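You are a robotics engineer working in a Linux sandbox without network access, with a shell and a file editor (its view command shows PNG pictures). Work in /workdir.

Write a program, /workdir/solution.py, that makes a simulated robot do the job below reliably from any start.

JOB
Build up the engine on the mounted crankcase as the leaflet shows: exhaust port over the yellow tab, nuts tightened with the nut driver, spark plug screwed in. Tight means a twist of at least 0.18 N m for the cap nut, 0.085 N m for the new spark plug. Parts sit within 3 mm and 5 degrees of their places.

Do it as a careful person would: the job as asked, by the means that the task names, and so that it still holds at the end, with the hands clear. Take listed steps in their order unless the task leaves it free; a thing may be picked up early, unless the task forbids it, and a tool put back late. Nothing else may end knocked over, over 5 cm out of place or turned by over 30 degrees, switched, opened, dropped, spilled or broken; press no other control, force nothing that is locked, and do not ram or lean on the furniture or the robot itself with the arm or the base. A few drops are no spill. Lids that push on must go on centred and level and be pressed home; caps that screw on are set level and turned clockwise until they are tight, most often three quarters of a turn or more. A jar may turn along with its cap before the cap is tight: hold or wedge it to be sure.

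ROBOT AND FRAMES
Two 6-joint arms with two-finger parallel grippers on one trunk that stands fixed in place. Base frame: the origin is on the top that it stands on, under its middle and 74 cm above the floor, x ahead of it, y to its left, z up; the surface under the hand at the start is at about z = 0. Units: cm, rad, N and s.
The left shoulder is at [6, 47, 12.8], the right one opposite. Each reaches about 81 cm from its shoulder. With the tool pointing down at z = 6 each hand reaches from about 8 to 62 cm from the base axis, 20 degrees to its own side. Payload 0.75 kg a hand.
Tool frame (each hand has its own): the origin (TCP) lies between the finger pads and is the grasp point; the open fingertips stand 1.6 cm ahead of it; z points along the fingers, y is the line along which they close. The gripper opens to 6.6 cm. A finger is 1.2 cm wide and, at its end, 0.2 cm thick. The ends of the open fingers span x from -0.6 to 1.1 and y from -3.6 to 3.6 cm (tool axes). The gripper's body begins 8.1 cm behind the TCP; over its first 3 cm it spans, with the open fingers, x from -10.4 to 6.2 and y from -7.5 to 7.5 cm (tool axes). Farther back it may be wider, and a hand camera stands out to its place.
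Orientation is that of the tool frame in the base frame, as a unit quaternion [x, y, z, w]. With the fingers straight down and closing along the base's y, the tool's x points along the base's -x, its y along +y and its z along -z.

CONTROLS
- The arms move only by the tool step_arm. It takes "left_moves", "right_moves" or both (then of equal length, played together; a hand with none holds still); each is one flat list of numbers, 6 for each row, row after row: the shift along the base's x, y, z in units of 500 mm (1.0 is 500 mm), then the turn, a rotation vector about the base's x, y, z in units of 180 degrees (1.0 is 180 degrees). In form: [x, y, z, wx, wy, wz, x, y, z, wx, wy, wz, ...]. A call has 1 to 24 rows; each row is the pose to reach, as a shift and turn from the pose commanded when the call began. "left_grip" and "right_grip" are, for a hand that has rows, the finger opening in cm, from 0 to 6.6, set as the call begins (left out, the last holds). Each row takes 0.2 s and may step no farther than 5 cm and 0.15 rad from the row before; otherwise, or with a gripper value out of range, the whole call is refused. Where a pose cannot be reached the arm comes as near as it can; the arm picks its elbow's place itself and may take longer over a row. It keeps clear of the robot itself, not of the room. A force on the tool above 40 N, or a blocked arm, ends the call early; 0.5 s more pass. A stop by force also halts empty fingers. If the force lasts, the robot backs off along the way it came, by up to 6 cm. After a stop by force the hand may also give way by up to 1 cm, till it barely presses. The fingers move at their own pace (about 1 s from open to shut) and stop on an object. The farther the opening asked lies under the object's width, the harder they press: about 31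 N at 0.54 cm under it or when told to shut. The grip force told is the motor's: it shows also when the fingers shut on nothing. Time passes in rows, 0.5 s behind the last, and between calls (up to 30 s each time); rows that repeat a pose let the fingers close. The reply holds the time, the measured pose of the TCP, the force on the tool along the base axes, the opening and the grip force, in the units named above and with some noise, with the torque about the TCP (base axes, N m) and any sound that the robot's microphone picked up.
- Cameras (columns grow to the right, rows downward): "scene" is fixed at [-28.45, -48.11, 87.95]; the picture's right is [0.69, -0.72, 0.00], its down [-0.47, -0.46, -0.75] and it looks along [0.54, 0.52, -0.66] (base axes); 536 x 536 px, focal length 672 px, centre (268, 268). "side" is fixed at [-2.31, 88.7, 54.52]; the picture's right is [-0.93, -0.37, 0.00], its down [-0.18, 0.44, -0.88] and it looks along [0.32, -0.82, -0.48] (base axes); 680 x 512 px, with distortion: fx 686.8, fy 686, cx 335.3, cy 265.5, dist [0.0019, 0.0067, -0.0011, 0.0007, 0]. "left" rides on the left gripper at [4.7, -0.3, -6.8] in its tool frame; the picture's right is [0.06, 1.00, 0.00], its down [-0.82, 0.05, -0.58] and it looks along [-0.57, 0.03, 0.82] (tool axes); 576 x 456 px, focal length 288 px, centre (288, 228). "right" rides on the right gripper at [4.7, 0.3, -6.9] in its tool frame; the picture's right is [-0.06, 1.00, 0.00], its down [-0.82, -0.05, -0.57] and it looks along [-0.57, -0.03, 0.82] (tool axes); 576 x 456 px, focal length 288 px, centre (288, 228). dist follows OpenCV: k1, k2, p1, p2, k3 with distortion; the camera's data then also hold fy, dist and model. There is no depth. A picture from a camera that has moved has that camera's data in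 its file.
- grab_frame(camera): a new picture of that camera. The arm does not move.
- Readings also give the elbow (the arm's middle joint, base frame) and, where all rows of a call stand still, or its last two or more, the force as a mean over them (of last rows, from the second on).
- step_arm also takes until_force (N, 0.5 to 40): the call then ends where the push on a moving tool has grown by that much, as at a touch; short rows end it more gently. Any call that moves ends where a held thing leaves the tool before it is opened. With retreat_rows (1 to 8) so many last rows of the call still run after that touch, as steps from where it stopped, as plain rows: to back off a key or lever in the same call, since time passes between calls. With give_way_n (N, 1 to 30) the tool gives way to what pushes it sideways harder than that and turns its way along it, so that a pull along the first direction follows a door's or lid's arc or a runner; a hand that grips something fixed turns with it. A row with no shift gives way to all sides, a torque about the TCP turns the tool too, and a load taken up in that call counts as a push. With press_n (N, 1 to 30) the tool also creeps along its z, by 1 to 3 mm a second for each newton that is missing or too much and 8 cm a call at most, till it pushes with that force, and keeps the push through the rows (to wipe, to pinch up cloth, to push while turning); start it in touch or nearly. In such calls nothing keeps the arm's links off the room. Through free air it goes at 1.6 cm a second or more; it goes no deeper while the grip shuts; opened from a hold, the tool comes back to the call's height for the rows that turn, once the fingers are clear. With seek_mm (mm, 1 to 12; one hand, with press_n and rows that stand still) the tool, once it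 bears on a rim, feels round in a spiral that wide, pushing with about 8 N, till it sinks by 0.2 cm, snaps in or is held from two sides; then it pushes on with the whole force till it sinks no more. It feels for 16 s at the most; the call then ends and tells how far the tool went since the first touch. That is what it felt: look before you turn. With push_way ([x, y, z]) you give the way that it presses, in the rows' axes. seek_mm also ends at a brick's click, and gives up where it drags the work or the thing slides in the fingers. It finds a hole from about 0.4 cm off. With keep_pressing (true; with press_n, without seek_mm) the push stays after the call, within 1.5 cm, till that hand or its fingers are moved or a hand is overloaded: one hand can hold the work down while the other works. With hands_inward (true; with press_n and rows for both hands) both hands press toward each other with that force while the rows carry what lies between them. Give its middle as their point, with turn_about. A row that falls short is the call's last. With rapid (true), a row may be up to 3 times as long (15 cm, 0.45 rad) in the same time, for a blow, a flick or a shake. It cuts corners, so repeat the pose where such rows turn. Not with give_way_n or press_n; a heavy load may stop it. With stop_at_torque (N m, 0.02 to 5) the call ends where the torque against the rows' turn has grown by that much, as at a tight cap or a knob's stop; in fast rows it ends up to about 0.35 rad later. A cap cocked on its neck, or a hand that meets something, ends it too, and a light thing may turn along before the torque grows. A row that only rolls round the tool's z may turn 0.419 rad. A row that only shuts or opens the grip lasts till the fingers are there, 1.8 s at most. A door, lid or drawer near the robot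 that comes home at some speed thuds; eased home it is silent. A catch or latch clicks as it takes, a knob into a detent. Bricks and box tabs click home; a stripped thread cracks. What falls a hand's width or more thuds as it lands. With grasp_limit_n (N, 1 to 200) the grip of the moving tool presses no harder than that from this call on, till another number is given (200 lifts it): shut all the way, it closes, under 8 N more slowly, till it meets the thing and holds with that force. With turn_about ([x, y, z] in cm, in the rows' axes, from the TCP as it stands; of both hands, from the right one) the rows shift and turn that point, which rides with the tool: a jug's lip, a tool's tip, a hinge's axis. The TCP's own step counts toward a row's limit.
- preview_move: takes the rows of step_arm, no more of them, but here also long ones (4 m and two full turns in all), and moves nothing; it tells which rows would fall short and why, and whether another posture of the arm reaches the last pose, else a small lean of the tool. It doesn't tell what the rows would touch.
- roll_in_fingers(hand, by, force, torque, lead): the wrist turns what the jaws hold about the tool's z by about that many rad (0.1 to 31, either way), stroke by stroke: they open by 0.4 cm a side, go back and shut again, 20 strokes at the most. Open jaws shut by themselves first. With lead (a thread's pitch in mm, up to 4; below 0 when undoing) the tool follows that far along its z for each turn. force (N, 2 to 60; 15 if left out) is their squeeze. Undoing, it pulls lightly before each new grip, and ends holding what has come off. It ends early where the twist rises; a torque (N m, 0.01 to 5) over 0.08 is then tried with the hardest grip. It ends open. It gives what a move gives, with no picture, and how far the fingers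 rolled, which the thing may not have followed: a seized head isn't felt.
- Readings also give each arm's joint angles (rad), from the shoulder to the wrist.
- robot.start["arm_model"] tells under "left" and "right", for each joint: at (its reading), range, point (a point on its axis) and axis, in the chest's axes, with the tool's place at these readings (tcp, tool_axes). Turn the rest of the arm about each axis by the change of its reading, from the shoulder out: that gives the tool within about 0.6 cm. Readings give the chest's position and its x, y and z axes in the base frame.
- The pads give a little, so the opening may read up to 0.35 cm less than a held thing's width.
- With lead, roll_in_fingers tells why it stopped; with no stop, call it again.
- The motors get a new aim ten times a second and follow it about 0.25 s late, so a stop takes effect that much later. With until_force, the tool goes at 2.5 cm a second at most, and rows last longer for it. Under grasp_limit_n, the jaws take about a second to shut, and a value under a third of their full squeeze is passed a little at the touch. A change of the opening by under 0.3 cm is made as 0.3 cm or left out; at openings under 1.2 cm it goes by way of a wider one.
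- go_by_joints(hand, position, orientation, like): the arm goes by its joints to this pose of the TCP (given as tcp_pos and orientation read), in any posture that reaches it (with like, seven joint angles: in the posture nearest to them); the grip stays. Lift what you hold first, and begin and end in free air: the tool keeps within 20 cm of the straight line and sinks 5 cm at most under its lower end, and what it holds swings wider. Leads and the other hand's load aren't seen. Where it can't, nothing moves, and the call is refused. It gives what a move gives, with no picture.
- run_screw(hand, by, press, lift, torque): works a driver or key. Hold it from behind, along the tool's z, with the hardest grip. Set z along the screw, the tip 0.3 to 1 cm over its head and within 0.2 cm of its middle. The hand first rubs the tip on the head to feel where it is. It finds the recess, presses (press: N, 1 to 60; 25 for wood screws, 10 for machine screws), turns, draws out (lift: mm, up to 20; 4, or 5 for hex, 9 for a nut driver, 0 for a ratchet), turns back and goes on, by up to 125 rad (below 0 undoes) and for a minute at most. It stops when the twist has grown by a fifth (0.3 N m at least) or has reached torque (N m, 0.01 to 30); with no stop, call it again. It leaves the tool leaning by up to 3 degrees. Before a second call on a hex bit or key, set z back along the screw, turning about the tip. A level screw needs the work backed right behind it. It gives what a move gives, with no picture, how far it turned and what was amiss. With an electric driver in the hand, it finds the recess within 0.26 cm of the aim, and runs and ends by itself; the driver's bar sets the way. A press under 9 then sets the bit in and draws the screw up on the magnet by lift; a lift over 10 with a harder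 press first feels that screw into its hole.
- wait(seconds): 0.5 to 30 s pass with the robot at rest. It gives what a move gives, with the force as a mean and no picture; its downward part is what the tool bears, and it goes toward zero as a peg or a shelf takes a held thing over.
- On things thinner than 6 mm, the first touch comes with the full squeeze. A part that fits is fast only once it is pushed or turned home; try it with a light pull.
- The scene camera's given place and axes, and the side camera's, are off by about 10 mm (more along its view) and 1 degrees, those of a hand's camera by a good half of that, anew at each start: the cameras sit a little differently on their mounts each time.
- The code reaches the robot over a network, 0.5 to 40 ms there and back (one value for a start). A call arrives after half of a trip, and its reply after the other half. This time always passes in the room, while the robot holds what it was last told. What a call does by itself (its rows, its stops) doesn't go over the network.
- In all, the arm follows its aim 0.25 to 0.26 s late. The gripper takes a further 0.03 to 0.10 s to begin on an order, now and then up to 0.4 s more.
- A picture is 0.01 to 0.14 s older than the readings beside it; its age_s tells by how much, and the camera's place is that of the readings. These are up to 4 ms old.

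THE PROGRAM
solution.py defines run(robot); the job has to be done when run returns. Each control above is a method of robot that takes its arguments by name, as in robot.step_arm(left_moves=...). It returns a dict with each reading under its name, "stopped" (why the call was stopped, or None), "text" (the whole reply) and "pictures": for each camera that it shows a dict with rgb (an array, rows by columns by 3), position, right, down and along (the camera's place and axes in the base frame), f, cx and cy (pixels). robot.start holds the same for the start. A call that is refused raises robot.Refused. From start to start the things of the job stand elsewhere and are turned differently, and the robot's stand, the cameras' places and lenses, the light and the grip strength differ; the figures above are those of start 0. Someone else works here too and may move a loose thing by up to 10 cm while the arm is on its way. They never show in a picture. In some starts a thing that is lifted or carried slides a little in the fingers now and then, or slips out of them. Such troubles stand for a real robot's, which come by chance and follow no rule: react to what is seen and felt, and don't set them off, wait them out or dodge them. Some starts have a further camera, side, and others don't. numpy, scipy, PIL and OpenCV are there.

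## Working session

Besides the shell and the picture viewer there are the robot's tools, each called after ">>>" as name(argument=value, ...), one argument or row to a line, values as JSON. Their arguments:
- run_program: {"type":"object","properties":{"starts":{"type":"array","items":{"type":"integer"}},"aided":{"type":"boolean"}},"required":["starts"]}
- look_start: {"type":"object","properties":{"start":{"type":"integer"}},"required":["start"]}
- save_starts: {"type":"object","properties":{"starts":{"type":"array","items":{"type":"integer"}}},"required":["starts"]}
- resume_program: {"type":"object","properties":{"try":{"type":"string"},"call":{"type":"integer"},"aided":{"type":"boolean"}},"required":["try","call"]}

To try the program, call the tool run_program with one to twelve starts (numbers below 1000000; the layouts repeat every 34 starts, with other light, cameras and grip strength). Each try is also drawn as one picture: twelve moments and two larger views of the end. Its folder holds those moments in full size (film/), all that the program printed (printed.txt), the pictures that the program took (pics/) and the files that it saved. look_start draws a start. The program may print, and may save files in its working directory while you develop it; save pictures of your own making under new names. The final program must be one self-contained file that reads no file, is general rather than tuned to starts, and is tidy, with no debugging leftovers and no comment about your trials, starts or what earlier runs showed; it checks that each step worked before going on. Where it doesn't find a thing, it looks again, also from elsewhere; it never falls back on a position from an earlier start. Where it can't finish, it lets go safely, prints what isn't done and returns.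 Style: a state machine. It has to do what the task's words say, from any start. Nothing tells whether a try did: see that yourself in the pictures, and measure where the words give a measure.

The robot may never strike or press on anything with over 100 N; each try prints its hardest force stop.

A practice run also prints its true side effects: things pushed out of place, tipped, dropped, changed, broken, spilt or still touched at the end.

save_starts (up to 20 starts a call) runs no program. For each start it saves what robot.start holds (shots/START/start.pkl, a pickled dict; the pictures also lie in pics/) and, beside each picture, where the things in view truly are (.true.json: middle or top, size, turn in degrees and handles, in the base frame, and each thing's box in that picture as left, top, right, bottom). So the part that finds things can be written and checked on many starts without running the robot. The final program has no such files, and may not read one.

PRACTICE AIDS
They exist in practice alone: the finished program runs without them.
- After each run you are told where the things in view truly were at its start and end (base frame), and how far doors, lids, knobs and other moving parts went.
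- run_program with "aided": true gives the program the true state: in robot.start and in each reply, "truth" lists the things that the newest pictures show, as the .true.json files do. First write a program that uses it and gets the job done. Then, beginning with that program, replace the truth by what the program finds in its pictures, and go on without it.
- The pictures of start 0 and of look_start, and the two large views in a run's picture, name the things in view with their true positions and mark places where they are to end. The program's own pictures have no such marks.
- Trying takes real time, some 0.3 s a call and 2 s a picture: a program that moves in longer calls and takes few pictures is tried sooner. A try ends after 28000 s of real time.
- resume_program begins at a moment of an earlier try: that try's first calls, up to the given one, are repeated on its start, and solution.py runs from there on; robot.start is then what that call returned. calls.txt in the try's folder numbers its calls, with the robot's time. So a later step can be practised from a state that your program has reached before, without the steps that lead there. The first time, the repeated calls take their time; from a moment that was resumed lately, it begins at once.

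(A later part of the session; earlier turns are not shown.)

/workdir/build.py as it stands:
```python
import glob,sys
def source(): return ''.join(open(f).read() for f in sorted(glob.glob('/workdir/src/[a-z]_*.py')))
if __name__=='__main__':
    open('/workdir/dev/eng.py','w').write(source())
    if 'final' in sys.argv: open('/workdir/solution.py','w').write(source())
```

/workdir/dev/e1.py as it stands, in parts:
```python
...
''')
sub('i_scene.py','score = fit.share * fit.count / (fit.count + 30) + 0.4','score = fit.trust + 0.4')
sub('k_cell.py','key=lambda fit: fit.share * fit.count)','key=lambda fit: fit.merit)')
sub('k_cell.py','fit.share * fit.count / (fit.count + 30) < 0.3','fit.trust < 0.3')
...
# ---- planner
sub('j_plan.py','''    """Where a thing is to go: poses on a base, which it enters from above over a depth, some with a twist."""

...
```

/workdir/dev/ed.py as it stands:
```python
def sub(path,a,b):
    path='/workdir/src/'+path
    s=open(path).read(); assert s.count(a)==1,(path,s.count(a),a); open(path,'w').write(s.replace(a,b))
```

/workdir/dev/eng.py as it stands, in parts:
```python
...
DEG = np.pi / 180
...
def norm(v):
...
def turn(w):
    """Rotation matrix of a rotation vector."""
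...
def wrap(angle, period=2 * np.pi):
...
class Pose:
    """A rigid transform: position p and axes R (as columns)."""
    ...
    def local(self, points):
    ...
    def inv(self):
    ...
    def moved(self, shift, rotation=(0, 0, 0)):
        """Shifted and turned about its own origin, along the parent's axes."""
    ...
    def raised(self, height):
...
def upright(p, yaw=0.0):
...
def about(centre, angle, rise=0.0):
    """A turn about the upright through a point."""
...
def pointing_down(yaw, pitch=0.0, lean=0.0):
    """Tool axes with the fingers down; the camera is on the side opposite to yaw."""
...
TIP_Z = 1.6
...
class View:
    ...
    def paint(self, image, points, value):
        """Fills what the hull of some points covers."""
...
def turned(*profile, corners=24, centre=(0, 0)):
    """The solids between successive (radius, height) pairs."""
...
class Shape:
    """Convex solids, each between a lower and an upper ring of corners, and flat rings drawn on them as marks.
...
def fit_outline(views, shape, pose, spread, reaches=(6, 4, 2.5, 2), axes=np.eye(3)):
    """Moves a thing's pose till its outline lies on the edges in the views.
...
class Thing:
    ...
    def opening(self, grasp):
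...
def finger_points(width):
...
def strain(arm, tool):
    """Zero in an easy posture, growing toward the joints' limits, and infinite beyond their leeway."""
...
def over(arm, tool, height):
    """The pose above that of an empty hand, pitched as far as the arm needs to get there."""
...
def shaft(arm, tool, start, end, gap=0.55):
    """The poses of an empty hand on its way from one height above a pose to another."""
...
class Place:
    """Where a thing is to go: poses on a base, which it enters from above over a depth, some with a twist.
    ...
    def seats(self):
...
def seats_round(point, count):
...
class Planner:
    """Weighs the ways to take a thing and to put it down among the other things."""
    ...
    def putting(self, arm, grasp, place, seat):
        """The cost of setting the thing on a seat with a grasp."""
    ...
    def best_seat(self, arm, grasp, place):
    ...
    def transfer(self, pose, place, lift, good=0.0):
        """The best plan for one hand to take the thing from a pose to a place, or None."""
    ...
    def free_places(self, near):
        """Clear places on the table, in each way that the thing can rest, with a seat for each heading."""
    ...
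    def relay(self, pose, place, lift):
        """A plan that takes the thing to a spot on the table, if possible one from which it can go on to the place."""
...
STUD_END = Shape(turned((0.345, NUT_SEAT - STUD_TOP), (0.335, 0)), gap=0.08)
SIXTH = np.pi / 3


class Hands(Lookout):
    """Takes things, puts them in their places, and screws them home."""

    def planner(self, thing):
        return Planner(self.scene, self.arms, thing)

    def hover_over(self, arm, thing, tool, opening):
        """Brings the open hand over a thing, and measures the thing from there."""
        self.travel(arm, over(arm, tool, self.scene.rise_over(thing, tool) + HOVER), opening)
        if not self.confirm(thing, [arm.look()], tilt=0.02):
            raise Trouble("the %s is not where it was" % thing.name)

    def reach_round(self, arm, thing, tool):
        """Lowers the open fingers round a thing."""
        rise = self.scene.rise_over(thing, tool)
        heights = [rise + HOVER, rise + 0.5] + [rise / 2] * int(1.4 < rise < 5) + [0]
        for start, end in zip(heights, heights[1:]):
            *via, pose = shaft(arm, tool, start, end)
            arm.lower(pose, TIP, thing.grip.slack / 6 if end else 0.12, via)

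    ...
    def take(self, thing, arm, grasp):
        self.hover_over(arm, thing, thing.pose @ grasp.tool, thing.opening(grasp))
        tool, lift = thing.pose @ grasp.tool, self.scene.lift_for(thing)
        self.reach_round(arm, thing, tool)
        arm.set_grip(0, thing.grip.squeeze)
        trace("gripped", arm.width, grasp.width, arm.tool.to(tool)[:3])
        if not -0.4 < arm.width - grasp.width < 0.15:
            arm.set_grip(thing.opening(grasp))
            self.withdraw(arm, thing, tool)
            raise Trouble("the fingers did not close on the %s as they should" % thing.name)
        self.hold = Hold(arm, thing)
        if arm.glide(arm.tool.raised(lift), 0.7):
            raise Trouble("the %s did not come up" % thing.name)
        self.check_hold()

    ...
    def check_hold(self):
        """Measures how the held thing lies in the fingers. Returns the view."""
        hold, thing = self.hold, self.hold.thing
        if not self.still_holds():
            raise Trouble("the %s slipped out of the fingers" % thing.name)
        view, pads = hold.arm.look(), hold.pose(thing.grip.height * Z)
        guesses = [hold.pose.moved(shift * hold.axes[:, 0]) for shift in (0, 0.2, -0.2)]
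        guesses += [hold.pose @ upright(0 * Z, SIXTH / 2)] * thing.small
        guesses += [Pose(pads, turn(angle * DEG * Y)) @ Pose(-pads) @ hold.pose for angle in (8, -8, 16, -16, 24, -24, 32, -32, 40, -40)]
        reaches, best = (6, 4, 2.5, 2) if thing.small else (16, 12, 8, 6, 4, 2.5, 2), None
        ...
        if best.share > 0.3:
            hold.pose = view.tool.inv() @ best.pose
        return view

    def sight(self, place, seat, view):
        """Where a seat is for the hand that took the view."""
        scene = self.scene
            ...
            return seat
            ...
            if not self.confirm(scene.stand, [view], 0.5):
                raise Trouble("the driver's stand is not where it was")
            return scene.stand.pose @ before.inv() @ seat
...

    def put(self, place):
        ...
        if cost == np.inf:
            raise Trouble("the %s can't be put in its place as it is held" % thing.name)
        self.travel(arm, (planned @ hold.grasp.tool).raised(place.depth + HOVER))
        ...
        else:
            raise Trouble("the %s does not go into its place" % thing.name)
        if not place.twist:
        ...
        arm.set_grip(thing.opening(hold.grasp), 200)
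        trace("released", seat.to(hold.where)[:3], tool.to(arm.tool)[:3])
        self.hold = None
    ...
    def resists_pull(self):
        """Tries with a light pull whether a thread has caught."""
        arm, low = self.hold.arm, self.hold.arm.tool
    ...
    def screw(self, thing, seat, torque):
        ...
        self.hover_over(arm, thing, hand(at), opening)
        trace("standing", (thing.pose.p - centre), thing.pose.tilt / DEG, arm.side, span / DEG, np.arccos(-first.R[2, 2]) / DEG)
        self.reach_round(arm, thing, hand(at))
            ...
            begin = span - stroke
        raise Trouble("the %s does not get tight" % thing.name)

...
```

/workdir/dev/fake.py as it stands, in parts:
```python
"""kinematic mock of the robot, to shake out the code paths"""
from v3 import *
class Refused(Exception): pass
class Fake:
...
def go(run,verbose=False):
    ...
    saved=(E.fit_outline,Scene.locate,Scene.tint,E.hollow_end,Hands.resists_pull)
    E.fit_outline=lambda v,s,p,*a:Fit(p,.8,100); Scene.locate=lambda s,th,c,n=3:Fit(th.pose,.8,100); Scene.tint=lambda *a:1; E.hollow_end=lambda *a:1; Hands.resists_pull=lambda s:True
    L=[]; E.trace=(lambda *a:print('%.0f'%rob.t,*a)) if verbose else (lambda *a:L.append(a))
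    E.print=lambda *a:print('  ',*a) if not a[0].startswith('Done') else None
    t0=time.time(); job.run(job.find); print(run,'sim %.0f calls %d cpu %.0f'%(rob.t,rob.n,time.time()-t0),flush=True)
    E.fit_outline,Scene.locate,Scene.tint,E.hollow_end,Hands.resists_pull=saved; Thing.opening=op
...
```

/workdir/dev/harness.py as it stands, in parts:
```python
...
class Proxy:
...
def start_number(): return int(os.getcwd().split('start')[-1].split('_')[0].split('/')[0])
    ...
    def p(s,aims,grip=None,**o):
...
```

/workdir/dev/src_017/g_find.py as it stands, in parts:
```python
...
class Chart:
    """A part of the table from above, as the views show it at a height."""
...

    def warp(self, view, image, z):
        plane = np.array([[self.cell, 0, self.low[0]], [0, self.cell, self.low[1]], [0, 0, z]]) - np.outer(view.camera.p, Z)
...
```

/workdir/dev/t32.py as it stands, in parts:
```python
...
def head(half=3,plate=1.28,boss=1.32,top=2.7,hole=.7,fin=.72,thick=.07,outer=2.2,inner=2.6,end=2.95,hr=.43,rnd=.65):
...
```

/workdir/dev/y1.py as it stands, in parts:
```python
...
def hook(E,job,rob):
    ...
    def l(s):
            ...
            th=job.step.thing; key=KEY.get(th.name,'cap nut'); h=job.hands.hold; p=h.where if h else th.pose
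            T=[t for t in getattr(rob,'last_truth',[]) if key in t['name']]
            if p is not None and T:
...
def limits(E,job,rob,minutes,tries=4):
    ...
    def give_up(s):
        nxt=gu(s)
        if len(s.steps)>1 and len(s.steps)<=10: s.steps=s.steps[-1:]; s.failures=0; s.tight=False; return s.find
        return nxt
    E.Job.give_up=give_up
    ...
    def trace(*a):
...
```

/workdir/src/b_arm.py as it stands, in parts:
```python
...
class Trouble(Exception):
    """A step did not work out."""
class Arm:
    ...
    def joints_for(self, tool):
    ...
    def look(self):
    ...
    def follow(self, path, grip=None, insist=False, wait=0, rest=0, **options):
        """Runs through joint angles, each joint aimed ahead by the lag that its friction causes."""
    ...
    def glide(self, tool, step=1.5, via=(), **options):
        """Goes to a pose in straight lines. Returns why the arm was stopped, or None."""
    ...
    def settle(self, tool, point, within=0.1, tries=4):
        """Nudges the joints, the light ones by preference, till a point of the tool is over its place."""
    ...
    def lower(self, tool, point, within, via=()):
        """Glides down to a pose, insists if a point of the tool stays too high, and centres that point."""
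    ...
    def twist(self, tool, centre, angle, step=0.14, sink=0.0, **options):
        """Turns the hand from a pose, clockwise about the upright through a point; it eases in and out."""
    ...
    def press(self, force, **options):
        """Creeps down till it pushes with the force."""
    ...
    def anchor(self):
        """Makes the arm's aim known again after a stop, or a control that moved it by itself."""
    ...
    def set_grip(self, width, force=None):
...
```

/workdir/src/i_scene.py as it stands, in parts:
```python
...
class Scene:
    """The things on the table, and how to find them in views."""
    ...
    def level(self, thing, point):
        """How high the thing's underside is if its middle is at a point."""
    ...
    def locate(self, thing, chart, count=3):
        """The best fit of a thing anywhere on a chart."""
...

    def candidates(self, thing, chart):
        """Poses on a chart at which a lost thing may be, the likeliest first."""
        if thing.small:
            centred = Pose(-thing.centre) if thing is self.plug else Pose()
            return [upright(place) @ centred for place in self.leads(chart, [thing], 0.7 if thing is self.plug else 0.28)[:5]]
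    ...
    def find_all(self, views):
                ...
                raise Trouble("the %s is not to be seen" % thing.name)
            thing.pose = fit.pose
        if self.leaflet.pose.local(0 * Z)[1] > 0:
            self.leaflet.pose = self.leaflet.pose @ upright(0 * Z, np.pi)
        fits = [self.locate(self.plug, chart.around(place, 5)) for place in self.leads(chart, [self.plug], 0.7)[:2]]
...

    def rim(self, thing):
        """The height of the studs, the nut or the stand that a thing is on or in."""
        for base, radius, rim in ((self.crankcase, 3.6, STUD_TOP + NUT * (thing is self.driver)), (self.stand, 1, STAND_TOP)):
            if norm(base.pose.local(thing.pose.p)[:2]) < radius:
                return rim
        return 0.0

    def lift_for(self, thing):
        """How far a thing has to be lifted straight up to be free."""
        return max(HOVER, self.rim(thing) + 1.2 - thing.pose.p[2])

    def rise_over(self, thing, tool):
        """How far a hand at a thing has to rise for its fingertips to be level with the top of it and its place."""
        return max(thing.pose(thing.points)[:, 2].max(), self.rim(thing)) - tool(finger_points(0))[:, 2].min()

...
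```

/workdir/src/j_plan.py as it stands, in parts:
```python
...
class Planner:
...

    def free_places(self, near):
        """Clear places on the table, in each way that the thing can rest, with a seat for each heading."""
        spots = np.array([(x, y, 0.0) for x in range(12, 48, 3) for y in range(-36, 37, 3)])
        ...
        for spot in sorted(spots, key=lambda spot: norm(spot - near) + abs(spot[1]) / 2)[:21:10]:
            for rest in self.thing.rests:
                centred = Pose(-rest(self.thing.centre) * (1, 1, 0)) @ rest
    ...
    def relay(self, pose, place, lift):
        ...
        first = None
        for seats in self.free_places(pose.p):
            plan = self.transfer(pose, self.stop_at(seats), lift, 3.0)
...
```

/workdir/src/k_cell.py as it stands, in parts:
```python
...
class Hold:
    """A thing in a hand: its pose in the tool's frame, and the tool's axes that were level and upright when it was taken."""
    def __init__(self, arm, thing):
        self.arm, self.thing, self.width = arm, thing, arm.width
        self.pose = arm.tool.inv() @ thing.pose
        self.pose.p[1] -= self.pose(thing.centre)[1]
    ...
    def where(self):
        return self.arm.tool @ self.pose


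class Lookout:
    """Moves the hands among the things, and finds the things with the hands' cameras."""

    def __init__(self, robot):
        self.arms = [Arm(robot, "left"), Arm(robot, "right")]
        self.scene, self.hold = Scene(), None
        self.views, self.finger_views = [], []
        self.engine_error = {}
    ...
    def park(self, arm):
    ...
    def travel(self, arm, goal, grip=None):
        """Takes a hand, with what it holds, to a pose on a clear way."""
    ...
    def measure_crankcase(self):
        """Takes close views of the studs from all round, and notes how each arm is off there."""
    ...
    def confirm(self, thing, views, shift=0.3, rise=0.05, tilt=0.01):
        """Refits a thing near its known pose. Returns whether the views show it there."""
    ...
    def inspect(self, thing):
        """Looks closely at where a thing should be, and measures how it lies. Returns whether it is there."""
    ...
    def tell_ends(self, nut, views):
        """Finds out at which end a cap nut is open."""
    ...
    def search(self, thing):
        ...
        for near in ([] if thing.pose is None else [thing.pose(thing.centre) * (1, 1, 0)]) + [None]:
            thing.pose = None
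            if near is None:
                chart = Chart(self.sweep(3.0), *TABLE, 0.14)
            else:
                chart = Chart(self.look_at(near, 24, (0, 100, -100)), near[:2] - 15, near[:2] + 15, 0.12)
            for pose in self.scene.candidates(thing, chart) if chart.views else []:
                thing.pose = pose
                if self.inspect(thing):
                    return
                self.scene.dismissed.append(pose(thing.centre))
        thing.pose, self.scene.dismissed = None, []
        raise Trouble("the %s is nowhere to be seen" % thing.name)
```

```bash
cd /workdir; cat > src/l_hands.py <<'EOF'


# ----------------------------------------------------------------------------- handling things

STUD_END = Shape(turned((0.345, NUT_SEAT - STUD_TOP), (0.335, 0)), gap=0.08)
SIXTH = np.pi / 3
# Where to try for a hole: at the aim, then on two rings round it.
PECKS = [0 * X] + [radius * turn((k + shift) * SIXTH * Z) @ X for radius, shift in ((0.2, 0), (0.36, 0.5)) for k in (0, 3, 1, 4, 2, 5)]


class Strokes:
    """A hand at the plug, or at the driver that stands on a nut. Angles count clockwise from where strokes begin."""

    def __init__(self, arm, first, span, grasp, thing):
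        self.arm, self.first, self.span, self.grasp = arm, first, span, grasp
        self.opening, self.origin = thing.opening(grasp), first @ grasp.tool.inv()
        self.pace = 0.4 if first.R[2, 2] < -0.99 else 0.22

    def hand(self, angle):
        return about(self.origin.p, -angle) @ self.first

    def angle_of(self, pose):
        return wrap(self.origin.yaw - pose.yaw - self.span / 2) + self.span / 2

    @property
    def held(self):
        return self.arm.tool @ self.grasp.tool.inv()

    @property
    def angle(self):
        return self.angle_of(self.held)

    def turn_to(self, angle, pace, **options):
        return self.arm.twist(self.hand(self.angle), self.origin.p, angle - self.angle, pace, **options)

    def go_to(self, angle):
        """Opens the fingers and takes them round the thing."""
        if self.turn_to(angle, self.pace, grip=self.opening, wait=2):
            raise Trouble("the %s hand was stopped between two strokes" % self.arm.side)

    def stroke(self, torque):
        """Turns the thing with a light grip. Returns whether the torque has ended the stroke."""
        stopped = self.turn_to(self.span, self.pace, grip=0, wait=3, grasp_limit_n=12, stop_at_torque=torque)
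        trace("stroke", self.angle / DEG, self.hand(self.angle).to(self.arm.tool)[:3], self.arm.width, self.arm.torque, self.arm.force)
        if abs(self.arm.width - self.grasp.width) > 0.5:
            raise Trouble("the fingers lost what they were turning")
        return bool(stopped)

    def tighten(self, torque):
        """Grips anew and hard, and turns by small steps. Returns whether the torque has been reached."""
        arm, begin = self.arm, self.angle
        begin -= SIXTH * (begin > max(self.span - 30 * DEG, SIXTH))
        arm.set_grip(self.opening)
        arm.anchor()
        self.turn_to(begin, 0.14)
        arm.lower(self.hand(begin), TIP, 0.08)
        arm.set_grip(0, 200)
        for angle in begin + np.arange(2, 31, 2) * DEG:
            if arm.follow([arm.joints_for(self.hand(angle))], rest=1):
                raise Trouble("the %s hand was stopped as it tightened" % arm.side)
            trace("tighten", (angle - begin) / DEG, "lag", (angle - self.angle) / DEG, "M", arm.torque, arm.width, arm.force)
            if arm.torque > torque:
                arm.glide(self.hand(self.angle - 1.5 * DEG))
                return True
        return False


class Hands(Lookout):
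    """Takes things, puts them in their places, and screws them home."""

    def planner(self, thing):
        return Planner(self.scene, self.arms, thing)

    # taking and letting go

    def hover_over(self, arm, thing, tool, opening):
        """Brings the open hand over a thing, and measures the thing from there."""
        self.travel(arm, over(arm, tool, self.scene.rise_over(thing, tool) + HOVER), opening)
        if not self.confirm(thing, [arm.look()], tilt=0.02):
            raise Trouble("the %s is not where it was" % thing.name)

    def reach_round(self, arm, thing, tool, opening):
        """Lowers the open fingers round a thing."""
        self.around = arm, thing, opening
        rise = self.scene.rise_over(thing, tool)
        heights = [rise + HOVER, rise + 0.5] + [rise / 2] * int(1.4 < rise < 5) + [0]
        for start, end in zip(heights, heights[1:]):
            *via, pose = shaft(arm, tool, start, end)
            arm.lower(pose, TIP, thing.grip.slack / 6 if end else 0.12, via)

    def let_go(self):
        """Opens the fingers that are round a thing, and raises them."""
        (arm, thing, opening), self.around, self.hold = self.around, None, None
        tool = arm.tool
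        arm.set_grip(opening, 200)
        rise = self.scene.rise_over(thing, tool) + HOVER
        if rise > 0:
            *via, pose = shaft(arm, tool, 0, rise, 0.8)
            arm.lift(pose, 1.2, via)

    def take(self, thing, arm, grasp):
        self.hover_over(arm, thing, thing.pose @ grasp.tool, thing.opening(grasp))
        self.reach_round(arm, thing, thing.pose @ grasp.tool, thing.opening(grasp))
        arm.set_grip(0, thing.grip.squeeze)
        trace("gripped", arm.width, grasp.width, arm.tool.to(thing.pose @ grasp.tool)[:3])
        if not thing.grip.widths[0] - 0.4 < arm.width < grasp.width + 0.15:
            raise Trouble("the fingers did not close on the %s as they should" % thing.name)
        self.hold = Hold(arm, thing)
        self.lift_out()

    def lift_out(self):
        """Lifts the held thing straight up till it is free."""
        hold = self.hold
        height = self.scene.lift_for(hold.thing, hold.where)
        if height > 0.2:
            hold.arm.lift(hold.arm.tool.raised(height), 0.7)
        self.check_hold()

    def still_holds(self):
        return self.hold is not None and self.hold.arm.width > self.hold.thing.grip.widths[0] - 0.45

    def check_hold(self):
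        """Measures how the held thing lies in the fingers. Returns the view, with that thing masked."""
        hold, thing = self.hold, self.hold.thing
        if not self.still_holds():
            raise Trouble("the %s slipped out of the fingers" % thing.name)
        view, pads = hold.arm.look(), hold.pose(thing.grip.height * Z)

        def fit_from(guess, reaches=(6, 4, 2.5, 2) if thing.small else (16, 12, 8, 6, 4, 2.5, 2)):
            return fit_outline([view], thing.shape, view.tool @ guess, thing.grip.play, reaches, view.tool.R @ hold.axes)

        guesses = [hold.pose.moved(shift * hold.axes[:, 0]) for shift in (0.2, -0.2)]
        guesses += [hold.pose @ upright(0 * Z, SIXTH / 2)] * (thing.turns == 6 and abs(hold.arm.width - hold.width) > 0.08)
        guesses += [Pose(pads, turn(angle * DEG * Y)) @ Pose(-pads) @ hold.pose for angle in (8, -8, 16, -16, 24, -24, 32, -32, 40, -40)]
        best = max(fit_from(hold.pose, (4, 2.5, 2)), fit_from(hold.pose), key=lambda fit: fit.merit)
        for fit in map(fit_from, guesses if best.share < 0.7 or abs(hold.arm.width - hold.width) > 0.08 else []):
            if fit.merit > 1.15 * best.merit:
                best = fit
        change = hold.pose.to(view.tool.inv() @ best.pose)
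        trace("in hand", change[:3], change[3:] / DEG, best.share, best.count, hold.arm.width)
        if best.share > 0.3:
            hold.pose, hold.width = view.tool.inv() @ best.pose, hold.arm.width
        view.paint(view.free, (view.tool @ hold.pose)(thing.points), 0)
        return view

    # putting

    def put(self, place):
        """Carries the held thing to a place, sets it in and lets go. Returns the arm."""
        hold, arm, thing = self.hold, self.hold.arm, self.hold.thing
        for attempt in range(4):
            planned, view = self.carry(place)
            seat = self.sight(place, planned, view)
            for height in (1.0, 0.45):
                self.poise(seat, place.depth + height, 0.05 if place.depth else 0.2)
            if place.entry(self, place, seat, attempt) if place.entry else self.slide_home(place, seat):
                thing.pose = upright(planned.p, hold.where.yaw) if place.entry and thing.turns == 6 else planned
                trace("released", seat.to(hold.where)[:3])
                self.let_go()
                return arm
            arm.lift(hold.tool_for(seat, place.depth + HOVER), 0.5)
        raise Trouble("the %s does not go into its place" % thing.name)

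    def carry(self, place):
        """Brings the held thing over a seat of the place. Returns that seat, and a view from there."""
        hold, planner, height = self.hold, self.planner(self.hold.thing), place.depth + HOVER
        for _ in range(3):
            cost, seat = planner.best_seat(hold.arm, hold.grasp, place)
            if cost == np.inf:
                break
            trace("carry", cost)
            self.travel(hold.arm, hold.tool_for(seat, height))
            view = self.check_hold()
            if planner.putting(hold.arm, hold.grasp, place, seat) < cost + 2 and norm(seat.raised(height).to(hold.where)[:3]) < 1.5:
                return seat, view
        raise Trouble("the %s can't be put in its place as it is held" % hold.thing.name)

    def sight(self, place, seat, view):
        """Where a seat is for the hand that took the view."""
        scene = self.scene
        if place.base is None:
            return seat
        if place.base is scene.stand:
            before = scene.stand.pose
            if not self.confirm(scene.stand, [view], 0.5):
                scene.follow_supports(Chart([view], before.p[:2] - 15, before.p[:2] + 15, 0.12))
                raise Trouble("the driver's stand is not where it was")
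            return scene.stand.pose @ before.inv() @ seat
        error = self.engine_error[view.arm.side]
        if seat.p[2] > NUT_SEAT - 0.3:
            fit = fit_outline([view], scene.head.shape, error @ scene.head.pose, vec(0.15, 0.15, 0.1, 0.003, 0.003, 0.02))
            trace("head", (error @ scene.head.pose).to(fit.pose)[:3], (error @ scene.head.pose).to(fit.pose)[5] / DEG, fit.share, fit.count)
            if fit.share > 0.35 and fit.count > 40:
                error = fit.pose @ scene.head.pose.inv()
        seat = error @ seat
        if self.hold.thing in scene.nuts:
            end = upright(seat.p + (STUD_TOP - place.poses[0].p[2]) * Z)
            fit = fit_outline([view], STUD_END, end, vec(0.06, 0.06, 0.01, 0, 0, 0), (3, 2, 2))
            trace("stud", end.to(fit.pose)[:3], fit.share, fit.count)
            seat = seat.moved(end.to(fit.pose)[:3] * (fit.share > 0.5))
        return seat

    def poise(self, seat, height, within=0.05):
        """Brings the held thing down to a height over its seat, and centres it."""
        self.hold.arm.lower(self.hold.tool_for(seat, height), self.hold.pose.p, within)

    def probe(self, seat, height, step=0.3, **options):
        """Pushes the held thing down toward a height over its seat. Returns by how much it stays higher."""
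        hold = self.hold
        if hold.arm.glide(hold.tool_for(seat, height), step, rest=1, **options):
            hold.arm.anchor()
        trace("probe", seat.to(hold.where)[:3], "asked", height, hold.arm.force)
        return hold.where.p[2] - seat.p[2] - height

    def slip_on(self, place, seat, attempt):
        """Sets the held thing on the studs, or into a wide hole; after two misses the hand feels round for the way in."""
        hold = self.hold
        if self.probe(seat, place.depth - 0.65) > 0.4 and attempt > 1:
            hold.arm.press(7, seek_mm=4)
            seat = seat.moved(seat.to(hold.where)[:3] * (1, 1, 0))
        if not hold.thing.small:
            self.check_hold()
        return hold.where.p[2] < seat.p[2] + place.depth - 0.3 and self.slide_home(place, seat, firmly=not hold.thing.small)

    def start_thread(self, place, seat, attempt):
        """Presses a nut lightly on its stud and turns it till it catches."""
        arm = self.hold.arm
        tool = self.hold.tool_for(seat, self.probe(seat, -0.1) - 0.48)
        if arm.glide(tool, 0.3) or arm.twist(tool, seat.p, place.twist, 0.1, rest=1):
            arm.anchor()
        trace("entered", seat.to(self.hold.where)[:3], arm.force)
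        return self.resists_pull()

    def resists_pull(self):
        """Tries with a light pull whether a thread has caught."""
        arm, low = self.hold.arm, self.hold.arm.tool
        for height, force in ((0.4, 13), (0.8, 11)):
            stopped = arm.glide(low.raised(height), 0.4, rest=1)
            trace("pulled", height, arm.tool.p[2] - low.p[2], arm.force, arm.width)
            if stopped or arm.force[2] < -force:
                break
            if arm.tool.p[2] - low.p[2] > 0.25:
                return False
        arm.anchor()
        return True

    def engage(self, place, seat, attempt):
        """Twists the driver's socket on a nut till it drops over it."""
        hold, arm = self.hold, self.hold.arm
        self.probe(seat, 0.8)
        if arm.twist(hold.tool_for(seat, 0.8), seat.p, place.twist, 0.1, 1.1, rest=1):
            arm.anchor()
        return self.stands_in(seat)

    def peck(self, place, seat, attempt):
        """Tries the driver at the stand's hole, and at points round it, till it sinks in."""
        hold, arm = self.hold, self.hold.arm
        for aside in PECKS[:7 + 6 * attempt]:
            aim = seat.moved(aside)
            if aside.any():
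                arm.glide(hold.tool_for(aim, place.depth + 0.35), 0.4, [arm.tool.raised(0.3)])
                self.poise(aim, place.depth + 0.35)
            if all(self.probe(aim, place.depth - deep) < 0.25 for deep in (0.3, 0.6, 0.9)):
                return self.slide_home(place, aim) and self.stands_in(aim)
        return False

    def stands_in(self, seat):
        """Looks whether the held driver has really got down to its seat, and has not turned in the fingers."""
        self.check_hold()
        miss = seat.to(self.hold.where)
        trace("stands in", miss[:3], miss[3:] / DEG)
        return norm(miss[:2]) < 0.6 and miss[2] < 0.55 and self.hold.where.tilt < 7 * DEG

    def slide_home(self, place, seat, firmly=False):
        """Guides the held thing down to its seat, if firmly then with a push where it sticks. Returns whether it got there."""
        hold, thin = self.hold, self.hold.thing in self.scene.gaskets
        last = max(seat.p[2] - hold.tool_for(seat, 0)(finger_points(0))[:, 2].min(), 0) if thin else -0.15
        for height in [*np.arange(place.depth - 1.8, last + 0.5, -1.3), last]:
            short = self.probe(seat, height, 0.5)
            if short > 0.3:
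                short = self.probe(seat, height, 0.5, insist=True)
            if short > 0.45 and firmly:
                hold.arm.press(8, seek_mm=3)
                short = hold.where.p[2] - seat.p[2] - height
            if short > 0.5:
                return False
            hold.arm.settle(hold.tool_for(seat, height), hold.pose.p, 0.1 if thin else 0.25, tries=2)
        return True

    # screwing

    def screw(self, thing, seat, torque):
        """Turns the plug, or the driver that stands on a nut, down to its seat and tight. Returns the arm."""
        arm, first, span, grasp = self.planner(thing).strokes(seat)
        strokes = Strokes(arm, Pose(self.engine_error[arm.side](seat.p) - seat.p) @ first, span, grasp, thing)
        rise = self.scene.rise_over(thing, first) + HOVER
        gate = min(np.linspace(0, span, 13), key=lambda angle: 0.1 * angle + max(
            strain(arm, pose) + 3 * pose.R[2, 2] for pose in shaft(arm, strokes.hand(angle), 0, rise, 2.5)))
        self.hover_over(arm, thing, strokes.hand(gate), strokes.opening)
        trace("standing", (thing.pose.p - strokes.origin.p), thing.pose.tilt / DEG, arm.side, span / DEG, np.arccos(-first.R[2, 2]) / DEG)
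        self.reach_round(arm, thing, strokes.hand(gate), strokes.opening)
        flats, turned_by = strokes.angle_of(thing.pose), 0.0
        while turned_by < MOST_TURNS * 2 * np.pi:
            strokes.go_to(flats % SIXTH)
            tight = strokes.stroke(0.6 * torque) and strokes.tighten(1.25 * torque + WRIST_FRICTION)
            flats, turned_by = strokes.angle, turned_by + strokes.angle - flats % SIXTH
            if tight:
                trace("tight after", turned_by / DEG)
                thing.pose = upright(seat.p, strokes.held.yaw)
                strokes.go_to(gate)
                self.let_go()
                return arm
        raise Trouble("the %s does not get tight" % thing.name)
EOF
cd dev; cat > e2.py <<'EOF'
from ed import sub
sub('l_hands.py','''SIXTH = np.pi / 3
''','''SIXTH, MOST_TURNS, WRIST_FRICTION = np.pi / 3, 9, 0.1
''')
sub('k_cell.py','''        self.arm, self.thing, self.width = arm, thing, arm.width
''','''        self.arm, self.thing, self.width, self.origin = arm, thing, arm.width, thing.pose
''')
sub('k_cell.py','''        return self.arm.tool @ self.pose
''','''        return self.arm.tool @ self.pose

    def tool_for(self, seat, height):
        """The hand's pose that has the thing at a height over a seat."""
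        return seat.raised(height) @ self.pose.inv()
''')
sub('k_cell.py','''        self.scene, self.hold = Scene(), None
''','''        self.scene, self.hold, self.around = Scene(), None, None
''')
sub('k_cell.py','''        thing.pose = fit.pose
        return thing is self.scene.plug or self.tell_ends(thing, views)
''','''        for nut in self.scene.nuts:
            if nut.pose is not None and norm(nut.pose(nut.centre) - fit.pose(thing.centre)) < 1:
                nut.pose = None
        thing.pose = fit.pose
        return thing is self.scene.plug or self.tell_ends(thing, views)
''')
sub('k_cell.py','''            thing.pose = None
            if near is None:
''','''            if near is None:
''')
sub('k_cell.py','''            for pose in self.scene.candidates(thing, chart) if chart.views else []:
                thing.pose = pose
                if self.inspect(thing):
                    return
                self.scene.dismissed.append(pose(thing.centre))
        thing.pose, self.scene.dismissed = None, []
''','''            for pose in self.scene.candidates(thing, chart) if chart.views else []:
                thing.pose = pose
                if self.inspect(thing):
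                    return
                self.scene.dismissed.append(pose(thing.centre))
            thing.pose = None
        self.scene.dismissed = []
''')
sub('i_scene.py','''        """Poses on a chart at which a lost thing may be, the likeliest first."""
''','''        """Poses on a chart at which a lost thing may be, the likeliest first."""
        self.follow_supports(chart)
''')
sub('i_scene.py','''    def candidates(self''','''    def follow_supports(self, chart):
        """Notes if a loose support that was on the chart has been moved."""
        for support in self.supports[1:]:
            fit = self.locate(support, chart) if chart.covers(support.pose.p) else None
            if fit and fit.share > 0.6 and fit.count > 25 and norm(fit.pose.p - support.pose.p) > 0.7:
                trace("moved", support.name, fit.pose.p - support.pose.p, fit.share, fit.count)
                support.pose = fit.pose

    def candidates(self''')
sub('g_find.py','''    def warp(self''','''    def covers(self, point):
        return bool(np.all(point[:2] > self.low) and np.all(point[:2] < self.place(*self.size)))

    def warp(self''')
sub('i_scene.py','''    def rim(self, thing):
        """The height of the studs, the nut or the stand that a thing is on or in."""
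        for base, radius, rim in ((self.crankcase, 3.6, STUD_TOP + NUT * (thing is self.driver)), (self.stand, 1, STAND_TOP)):
            if norm(base.pose.local(thing.pose.p)[:2]) < radius:
                return rim
        return 0.0

    def lift_for(self, thing):
        """How far a thing has to be lifted straight up to be free."""
        return max(HOVER, self.rim(thing) + 1.2 - thing.pose.p[2])
''','''    def rim(self, thing, pose):
        """The height of the studs, the nut or the stand that a thing is on or in."""
        for base, radius, rim in ((self.crankcase, 3.6, STUD_TOP + NUT * (thing is self.driver)), (self.stand, 1.5, STAND_TOP)):
            if norm(base.pose.local(pose.p)[:2]) < radius:
                return rim
        return 0.0

    def lift_for(self, thing, pose):
        """How far a thing has to be lifted straight up from a pose to be free."""
        return max(self.level(thing, pose(thing.centre)) + HOVER, self.rim(thing, pose) + 1.2) - pose(thing.points)[:, 2].min()
''')
sub('i_scene.py','self.rim(thing)) - tool','self.rim(thing, thing.pose)) - tool')
EOF
python3 e2.py; cd ..; cat > src/m_job.py <<'EOF'


# ----------------------------------------------------------------------------- the job

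# A step puts a thing in a place. With a torque it is then screwed down, by so much travel, till it is that tight.
Step = collections.namedtuple("Step", "words thing place torque travel", defaults=(0.0, 0.0))
NUT_TORQUE, NUT_START = 0.18, STUD_TOP - 0.2
PLUG_TORQUE, PLUG_START, PLUG_TRAVEL = 0.085, 0.8, 0.4
TRIES = 7


def leaflet_steps(scene):
    steps = []
    for part, height, count in ((scene.gaskets[0], DECK, 4), (scene.barrel, BARREL_SEAT, 1),
                                (scene.gaskets[1], HEAD_SEAT - GASKET, 4), (scene.head, HEAD_SEAT, 4)):
        place = Place(scene.crankcase, seats_round(height * Z, count), STUD_TOP - height, Hands.slip_on)
        steps.append(Step("fit the " + part.name, part, place))
    for nut, stud in zip(scene.nuts, STUDS):
        place = Place(scene.crankcase, seats_round(np.r_[stud, NUT_START], 24), 0.25, Hands.start_thread, 45 * DEG)
        steps.append(Step("start " + nut.name, nut, place))
    for nut in scene.nuts:
        place = Place(nut, seats_round(0 * Z, 6), NUT, Hands.engage, 60 * DEG)
        steps.append(Step("tighten " + nut.name, scene.driver, place, NUT_TORQUE, NUT_START - NUT_SEAT))
    place = Place(scene.stand, seats_round(STAND_FLOOR * Z, 6), STAND_TOP - STAND_FLOOR, Hands.peck)
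    steps.append(Step("put the driver back", scene.driver, place))
    place = Place(scene.head, seats_round((HEAD - PLUG_START) * Z, 24), PLUG_START, Hands.slip_on)
    return steps + [Step("screw in the spark plug", scene.plug, place, PLUG_TORQUE, PLUG_TRAVEL)]


class Job:
    """The state machine: each state is a method that returns the next state."""

    def __init__(self, robot):
        self.hands, self.refused = Hands(robot), robot.Refused
        self.scene = self.hands.scene
        self.steps, self.left_out = leaflet_steps(self.scene), []
        self.target, self.failures, self.tight = None, 0, False

    @property
    def step(self):
        return self.steps[0]

    def run(self, state):
        while state:
            trace("==", state.__name__, self.steps and self.step.words)
            try:
                state = state()
            except (Trouble, self.refused) as trouble:
                print("Trouble: %s." % trouble)
                trace("TROUBLE", trouble)
                self.failures += 1
                state = self.recover if self.failures < TRIES + 3 else self.report

    def survey(self):
        self.hands.survey()
        self.hands.measure_crankcase()
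        return self.find

    def find(self):
        thing = self.step.thing
        return self.decide if thing.pose is not None and self.hands.inspect(thing) else self.search

    def search(self):
        self.hands.search(self.step.thing)
        return self.decide

    def decide(self):
        """The thing has just been seen: is it in its place, and tight?"""
        thing, place = self.step.thing, self.step.place
        seat = min(place.seats(), key=lambda seat: norm(seat.to(thing.pose)[3:]))
        miss, square = seat.to(thing.pose), thing.turns == 4
        trace("off seat", miss[:3], miss[3:] / DEG)
        if norm(miss[:2]) > 0.6 or not -0.6 - self.step.travel < miss[2] < (0.45 if square else 0.65) \
                or thing.pose.tilt > 7 * DEG or (square and abs(miss[5]) > 8 * DEG):
            return self.take
        if self.step.torque and not self.tight:
            return self.screw
        thing.pose = upright(seat.p - self.step.travel * Z, seat.yaw if square else thing.pose.yaw)
        if place.base in self.scene.nuts:
            place.base.pose = thing.pose
        return self.advance

    def advance(self):
        done = self.steps.pop(0)
        print("Done: %s." % done.words)
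        self.failures, self.tight = 0, False
        if not self.steps:
            return self.finish
        return self.decide if self.step.thing is done.thing else self.find

    def take(self):
        thing, place = self.step.thing, self.step.place
        planner, lift = self.hands.planner(thing), self.scene.lift_for(thing, thing.pose)
        plan, self.target = planner.transfer(thing.pose, place, lift), place
        if plan is None:
            self.failures += 1
            plan = planner.relay(thing.pose, place, lift) if self.failures < TRIES else None
            if plan is None:
                raise Trouble("no hand can take the %s as it lies" % thing.name)
            self.target = Place(None, [plan.seat])
        trace("plan", plan.arm.side, plan.cost, plan.grasp.width, plan.grasp.cost, "tilts", *(np.arccos(-(p @ plan.grasp.tool).R[2, 2]) / DEG for p in (thing.pose, plan.seat)), self.target is place)
        self.hands.take(thing, plan.arm, plan.grasp)
        return self.put

    def put(self):
        arm = self.hands.put(self.target)
        if self.failures >= TRIES and self.target is not self.step.place:
            return self.give_up
        return self.check(arm) if self.target is self.step.place else self.find

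    def check(self, arm):
        return self.decide if self.hands.confirm(self.step.thing, [arm.look()], 0.2, 0.3, 0.03) else self.find

    def screw(self):
        step = self.step
        arm = self.hands.screw(step.thing, step.place.seats()[0].raised(-step.travel), step.torque)
        self.tight = True
        return self.check(arm)

    def recover(self):
        """Gets the hands into a known state, and chooses how to go on."""
        hands, hold = self.hands, self.hands.hold
        for arm in hands.arms:
            arm.anchor()
        if hands.still_holds():
            hands.lift_out()
            fits = hands.planner(hold.thing).best_seat(hold.arm, hold.grasp, self.target)[0] < np.inf
            return self.put if fits and self.failures < TRIES and self.failures % 3 else self.set_down
        if hold:
            near = min([hold.origin, *self.target.seats()], key=lambda pose: norm(pose.to(hold.where)))
            hold.thing.pose = near if norm(near.to(hold.where)[:2]) < 1.5 else upright(hold.where.p * (1, 1, 0))
        if hands.around:
            hands.let_go()
        if self.failures >= TRIES or not self.steps:
            return self.give_up
        return self.find if hands.engine_error else self.survey

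    def set_down(self):
        """Puts the held thing back, or on the table, to take it anew."""
        hold = self.hands.hold
        planner = self.hands.planner(hold.thing)
        back = [[hold.origin]] if not self.scene.rim(hold.thing, hold.origin) else []
        for place in map(planner.stop_at, itertools.chain(back, planner.free_places(hold.where.p))):
            if planner.best_seat(hold.arm, hold.grasp, place)[0] < np.inf:
                self.target = place
                return self.put
        self.target = planner.as_held(hold)
        return self.put

    def give_up(self):
        """Only a driver that won't go back into its stand does not end the job."""
        if not self.steps or self.step.place.base is not self.scene.stand:
            return self.finish
        self.left_out.append(self.steps.pop(0))
        self.failures = 0
        return self.find

    def finish(self):
        for arm in self.hands.arms:
            self.hands.park(arm)
        return self.report

    def report(self):
        words = [step.words for step in self.left_out + self.steps]
        print("Not done: %s." % "; ".join(words) if words else "The engine is built.")


def run(robot):
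    job = Job(robot)
    job.run(job.survey)
EOF
```

```text
(no output)
```

```bash
cd /workdir/dev; cat > e3.py <<'EOF'
from ed import sub
sub('l_hands.py',''' * (thing.turns == 6 and abs(hold.arm.width - hold.width) > 0.08)''',''' * (thing.turns == 6)''')
sub('l_hands.py','''guesses if best.share < 0.7 or abs(hold.arm.width - hold.width) > 0.08 else []''','''guesses if thing.small or best.share < 0.7 else []''')
sub('l_hands.py','''            hold.pose, hold.width = view.tool.inv() @ best.pose, hold.arm.width
''','''            hold.pose = view.tool.inv() @ best.pose
''')
sub('l_hands.py','''            strokes.go_to(flats % SIXTH)
''','''            begin = wrap(flats - 26 * DEG, SIXTH) + 26 * DEG
            strokes.go_to(begin)
''')
sub('l_hands.py','turned_by + strokes.angle - flats % SIXTH','turned_by + strokes.angle - begin')
sub('j_plan.py','''    def free_places(self, near):
        """Clear places on the table, in each way that the thing can rest, with a seat for each heading."""''','''    def free_places(self, near, rests):
        """Clear places on the table, for each of the ways to rest, with a seat for each heading."""''')
sub('j_plan.py','for rest in self.thing.rests:','for rest in rests:')
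sub('j_plan.py','self.free_places(pose.p):','self.free_places(pose.p, self.thing.rests):')
sub('m_job.py','''        """Puts the held thing back, or on the table, to take it anew."""
        hold = self.hands.hold
        planner = self.hands.planner(hold.thing)
        back = [[hold.origin]] if not self.scene.rim(hold.thing, hold.origin) else []
        for place in map(planner.stop_at, itertools.chain(back, planner.free_places(hold.where.p))):
            if planner.best_seat(hold.arm, hold.grasp, place)[0] < np.inf:
                self.target = place
                return self.put
        self.target = planner.as_held(hold)
        return self.put
''','''        """Puts the held thing back where it lay, else on the table, if need be just as it hangs in the fingers."""
        hold, thing = self.hands.hold, self.hands.hold.thing
        planner, hanging = self.hands.planner(thing), Pose(R=pointing_down(0)) @ hold.pose
        hanging = hanging.raised(0.3 - min(hanging(thing.points)[:, 2].min(), -TIP_Z))
        choices = itertools.chain([] if self.scene.rim(thing, hold.origin) else [[hold.origin]],
                                  *(planner.free_places(hold.where.p, rests) for rests in (thing.rests, [hanging])))
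        for place in map(planner.stop_at, choices):
            if planner.best_seat(hold.arm, hold.grasp, place)[0] < np.inf:
                self.target = place
                return self.put
        raise Trouble("there is no place to set down the %s" % thing.name)
''')
EOF
python3 e3.py; cd ..; python3 build.py; cd dev; sed -i 's/Hands.resists_pull=lambda s:True/Hands.resists_pull=lambda s:True/' fake.py; (timeout 560 python3 fake.py 0 4 > o1.txt 2>&1 &  timeout 560 python3 fake.py 4 8 > o2.txt 2>&1; wait); cat o1.txt o2.txt
```

```text
   The engine is built.
016_start2 sim 967 calls 416 cpu 37
   The engine is built.
016_start4 sim 981 calls 419 cpu 39
   The engine is built.
016_start8 sim 924 calls 403 cpu 35
   The engine is built.
016_start11 sim 904 calls 394 cpu 30
   The engine is built.
016_start14 sim 1170 calls 486 cpu 41
   The engine is built.
016_start23 sim 1165 calls 489 cpu 64
   The engine is built.
016_start25 sim 1043 calls 459 cpu 44
   The engine is built.
016_start26 sim 928 calls 415 cpu 34
```

```bash
cd /workdir/dev; cat > y2.py <<'EOF'
"""experiment: ways into the nut and the stand"""
from y1 import *
import y1
G={}
def pattern(E,kind):
    """rows of (dx,dy,tiltx,tilty,yaw) and the overshoot"""
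    D=E.DEG
    def wig(n,a,per): return a*D*np.sin(2*np.pi*np.arange(1,n+1)/per)
    def spiral(n,r,loops,r0=0):
        s=np.arange(1,n+1)/n; rad=(r0+(r-r0)*s)*np.minimum(1,(1-s)*n/3); return rad*np.cos(2*np.pi*loops*s),rad*np.sin(2*np.pi*loops*s)
    z=np.zeros
    if kind=='B': n=12; return np.c_[z(n),z(n),z(n),z(n),-np.arange(1,n+1)*5*D],.4
    if kind=='C': n=20; return np.c_[np.c_[spiral(n,.22,2.2,.05)],z(n),z(n),wig(n,9,5)],.4
    if kind=='D': n=20; return np.c_[z(n),z(n),z(n),z(n),wig(n,12,20/3)],.4
    if kind=='E': n=20; return np.c_[np.c_[spiral(n,.2,2.2,.12)],z(n),z(n),wig(n,9,5)],.7
    if kind=='G': n=40; return np.c_[np.c_[spiral(n,.38,3.4,.08)],z(n),z(n),wig(n,9,5)],.3
    if kind=='H': n=20; return np.c_[z(n),z(n),np.c_[spiral(n,3.5*D,1.7,3*D)],wig(n,7,5)],.4
    if kind=='S': n=20; return np.c_[np.c_[spiral(n,.4,2.2,.1)],z(n),z(n),wig(n,9,5)],.25
def rub(E,H,seat,height,rows):
    hold,arm=H.hold,H.hold.arm; base=seat.raised(height)
    path=[arm.joints_for(base.moved([r[0],r[1],0],r[2:])@hold.pose.inv()) for r in rows]
    st=arm.follow(path,rest=1,rapid=True)
    if st: arm.anchor()
    return bool(st)
def fresh(E,H,place,seat,direct=False):
    H.hold.arm.lift(H.hold.tool_for(seat,place.depth+E.HOVER),.5)
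    before=H.hold.pose; planned,view=H.carry(place); seat=H.sight(place,planned,view)
    ch=before.to(H.hold.pose); E.trace('XCH',ch[:3],ch[3:]/E.DEG)
    return seat,view
def xnut(H,place,seat,attempt):
    E=G['E']; hold=H.hold; k=H.scene.nuts.index(place.base)
    if k not in G['done']:
        G['done'].add(k); order='CDEGH'; order=order[k:]+order[:k]+'B'
        for i,kind in enumerate(order):
            seat,view=fresh(E,H,place,seat)
            fit=E.fit_outline([view],place.base.shape,seat,E.vec(.1,.1,.03,0,0,.05),(4,3,2,2)); d=seat.to(fit.pose)
            direct=(i+k)%2==1 and fit.share>.4
            if direct: seat=seat.moved(d[:3]*(1,1,0))
            for h in(1.,.45): H.poise(seat,place.depth+h)
            rows,over=pattern(E,kind); height=1.17-over
            z0=H.probe(seat,height)+height; st=rub(E,H,seat,height,rows); z1=hold.where.p[2]-seat.p[2]; f1=hold.arm.force[2]
            if kind=='B': seat=seat@E.upright(0*E.Z,-60*E.DEG)
            z2=H.probe(seat,.3)+.3
            R=hold.arm.tool.R
            E.trace('XNUT',k,kind,int(direct),'z',z0,z1,z2,'f',f1,'stop',int(st),'fit',d[:3],d[5]/E.DEG,fit.share,fit.count,'end',seat.to(hold.where)[:2],'pitch',np.arcsin(R[2,0])/E.DEG,'y',R[:2,1],hold.arm.side)
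        seat,view=fresh(E,H,place,seat)
        for h in(1.,.45): H.poise(seat,place.depth+h)
    return E.Hands.engage(H,place,seat,attempt)
def xstand(H,place,seat,attempt):
    E=G['E']; hold=H.hold; arm=hold.arm
    if 'stand' not in G['done']:
        G['done'].add('stand')
        for aside in E.PECKS[:7]:
            aim=seat.moved(aside)
            arm.glide(hold.tool_for(aim,place.depth+.35),.4,[hold.tool_for(E.Pose(np.r_[hold.where.p[:2],seat.p[2]],seat.R),place.depth+.35)]); H.poise(aim,place.depth+.35)
            S=[]
            for deep in(.3,.6,.9):
                S.append(H.probe(aim,place.depth-deep))
                if S[-1]>.25: break
            E.trace('XPECK',aside[:2],np.array(S),seat.to(hold.where)[:2],'f',arm.force[2])
        for i,kind in enumerate('SHSH'):
            seat,view=fresh(E,H,place,seat); E.trace('XSTAND truth',[(t['centre'],t['yaw']) for t in getattr(H.arms[0].robot,'last_truth',[]) if 'stand' in t['name']])
            off=.25*np.array([np.cos(i*2+G['n']),np.sin(i*2+G['n']),0])*(i>1); aim=seat.moved(off)
            for h in(1.,.45): H.poise(aim,place.depth+h)
            rows,over=pattern(E,kind); height=place.depth-.3
            z0=H.probe(aim,height)+height; st=rub(E,H,aim,height,rows); z1=hold.where.p[2]-seat.p[2]; z2=H.probe(aim,place.depth-.7)+place.depth-.7
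            E.trace('XHOLE',kind,off[:2],'z',z0,z1,z2,'stop',int(st),'end',seat.to(hold.where)[:2],'pitch',np.arcsin(arm.tool.R[2,0])/E.DEG)
        seat,view=fresh(E,H,place,seat); E.trace('XSTAND truth',[(t['centre'],t['yaw']) for t in getattr(H.arms[0].robot,'last_truth',[]) if 'stand' in t['name']])
        for h in(1.,.45): H.poise(seat,place.depth+h)
    return E.Hands.peck(H,place,seat,attempt)
def install(E,job,n=0):
    G.update(E=E,done=set(),n=n)
    for i,st in enumerate(job.steps):
        if st.place.entry is E.Hands.engage:
            st.place.entry=xnut
            if st.place.base is not job.scene.nuts[3]: job.steps[i]=st._replace(torque=0.,travel=0.)
        if st.place.entry is E.Hands.peck: st.place.entry=xstand
def run(robot):
    E,job,rob,state=start(robot); limits(E,job,rob,85,5); install(E,job,start_number())
    try: job.run(getattr(job,state))
    except TimeUp: rob.trace('TIME UP')
    except Exception: rob.trace(traceback.format_exc()); raise
EOF
python3 - <<'EOF'
import re
s=open('y1.py').read()
s=s.replace("""        nxt=gu(s)
        if len(s.steps)>1 and len(s.steps)<=10: s.steps=s.steps[-1:]; s.failures=0; s.tight=False; return s.find
        return nxt""","""        n=len(s.steps); nxt=gu(s)
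        if len(s.steps)==n and 1<n<=10: s.steps=s.steps[-1:]; s.failures=0; s.tight=False; return s.find
        return nxt""")
open('y1.py','w').write(s)
s=open('fake.py').read()
s=s.replace("    t0=time.time(); job.run(job.find)","    if os.environ.get('X'): __import__(os.environ['X']).install(E,job)\n    t0=time.time(); job.run(job.find)").replace("from v3 import *","from v3 import *\nimport os")
open('fake.py','w').write(s)
EOF
X=y2 timeout 500 python3 fake.py 2 3 v | grep "^[0-9]* X\|sim\|rouble\|reach\|jump" | cut -c1-200 | tail -32; grep -n "def start_number" harness.py; cat ../runs/017_start0/printed.txt | head -0
```

```text
691 XNUT 3 H 0 z 0.7708478173536264 0.7718084560877756 0.1956303708276792 f 0.0 stop 0 fit [0. 0. 0.] 0.0 0.8 100 end [ 0.   -0.01] pitch -14.976615637701158 y [0. 1.] left
694 XCH [ 0.  0. -0.] [-0.  0.  0.]
704 XNUT 3 C 1 z 0.7708445599878573 0.7696606438048619 0.19625819614828188 f 0.0 stop 0 fit [0. 0. 0.] 0.0 0.8 100 end [ 0.   -0.01] pitch -14.976761916670974 y [0. 1.] left
707 XCH [ 0.  0. -0.] [ 0.  0. -0.]
717 XNUT 3 D 0 z 0.7708478173536335 0.7696541629492302 0.19612559183388 f 0.0 stop 0 fit [0. 0. 0.] 0.0 0.8 100 end [ 0.   -0.01] pitch -14.976730846312506 y [0. 1.] left
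720 XCH [-0. -0. -0.] [ 0.  0. -0.]
729 XNUT 3 E 1 z 0.4708507821641348 0.4696618027626016 0.24703549153556992 f 0.0 stop 0 fit [0. 0. 0.] 0.0 0.8 100 end [ 0.01 -0.01] pitch -15.000226814643803 y [0. 1.] left
733 XCH [0. 0. 0.] [ 0. -0. -0.]
740 XNUT 3 B 0 z 0.770847817353637 0.7709263840058682 0.30074326264717044 f 0.0 stop 0 fit [0. 0. 0.] 0.0 0.8 100 end [-0. -0.] pitch -15.000214686138715 y [0.87 0.5 ] left
746 XCH [ 0.  0. -0.] [0. 0. 0.]
875 XPECK [0. 0.] [0. 0. 0.] [ 0. -0.] f 0.0
880 XPECK [0.2 0. ] [-0. -0. -0.] [ 0.2 -0. ] f 0.0
885 XPECK [-0.2  0. ] [0. 0. 0.] [-0.2  0. ] f 0.0
890 XPECK [0.1  0.17] [0. 0. 0.] [0.1  0.17] f 0.0
894 XPECK [-0.1  -0.17] [-0. -0. -0.] [-0.1  -0.17] f 0.0
899 XPECK [-0.1   0.17] [0. 0. 0.] [-0.1   0.17] f 0.0
904 XPECK [ 0.1  -0.17] [-0. -0. -0.] [ 0.1  -0.17] f 0.0
907 XCH [ 0.  0. -0.] [-0. -0. -0.]
907 XSTAND truth []
917 XHOLE S [0. 0.] z 2.0999980283920943 2.1004985504329126 1.6973044534244128 stop 0 end [-0.   -0.01] pitch 29.844991004022482
920 XCH [ 0.  0. -0.] [-0. -0.  0.]
920 XSTAND truth []
929 XHOLE H [-0.  0.] z 2.0999984354428127 2.100705648784584 1.697304558444981 stop 0 end [-0.   -0.01] pitch 29.84498944627097
932 XCH [-0. -0.  0.] [-0. -0.  0.]
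932 XSTAND truth []
941 XHOLE S [-0.16 -0.19] z 2.0999952413046072 2.100491498505918 1.6973645886676263 stop 0 end [-0.16 -0.2 ] pitch 29.845335165355365
944 XCH [ 0. -0. -0.] [ 0. -0. -0.]
944 XSTAND truth []
954 XHOLE H [ 0.24 -0.07] z 2.100000635276575 2.1007060612456074 1.697390445914997 stop 0 end [ 0.24 -0.08] pitch 29.845435809764627
957 XCH [-0. -0.  0.] [ 0. -0.  0.]
957 XSTAND truth []
016_start8 sim 1088 calls 590 cpu 35
36:def start_number(): return int(os.getcwd().split('start')[-1].split('_')[0].split('/')[0])
```

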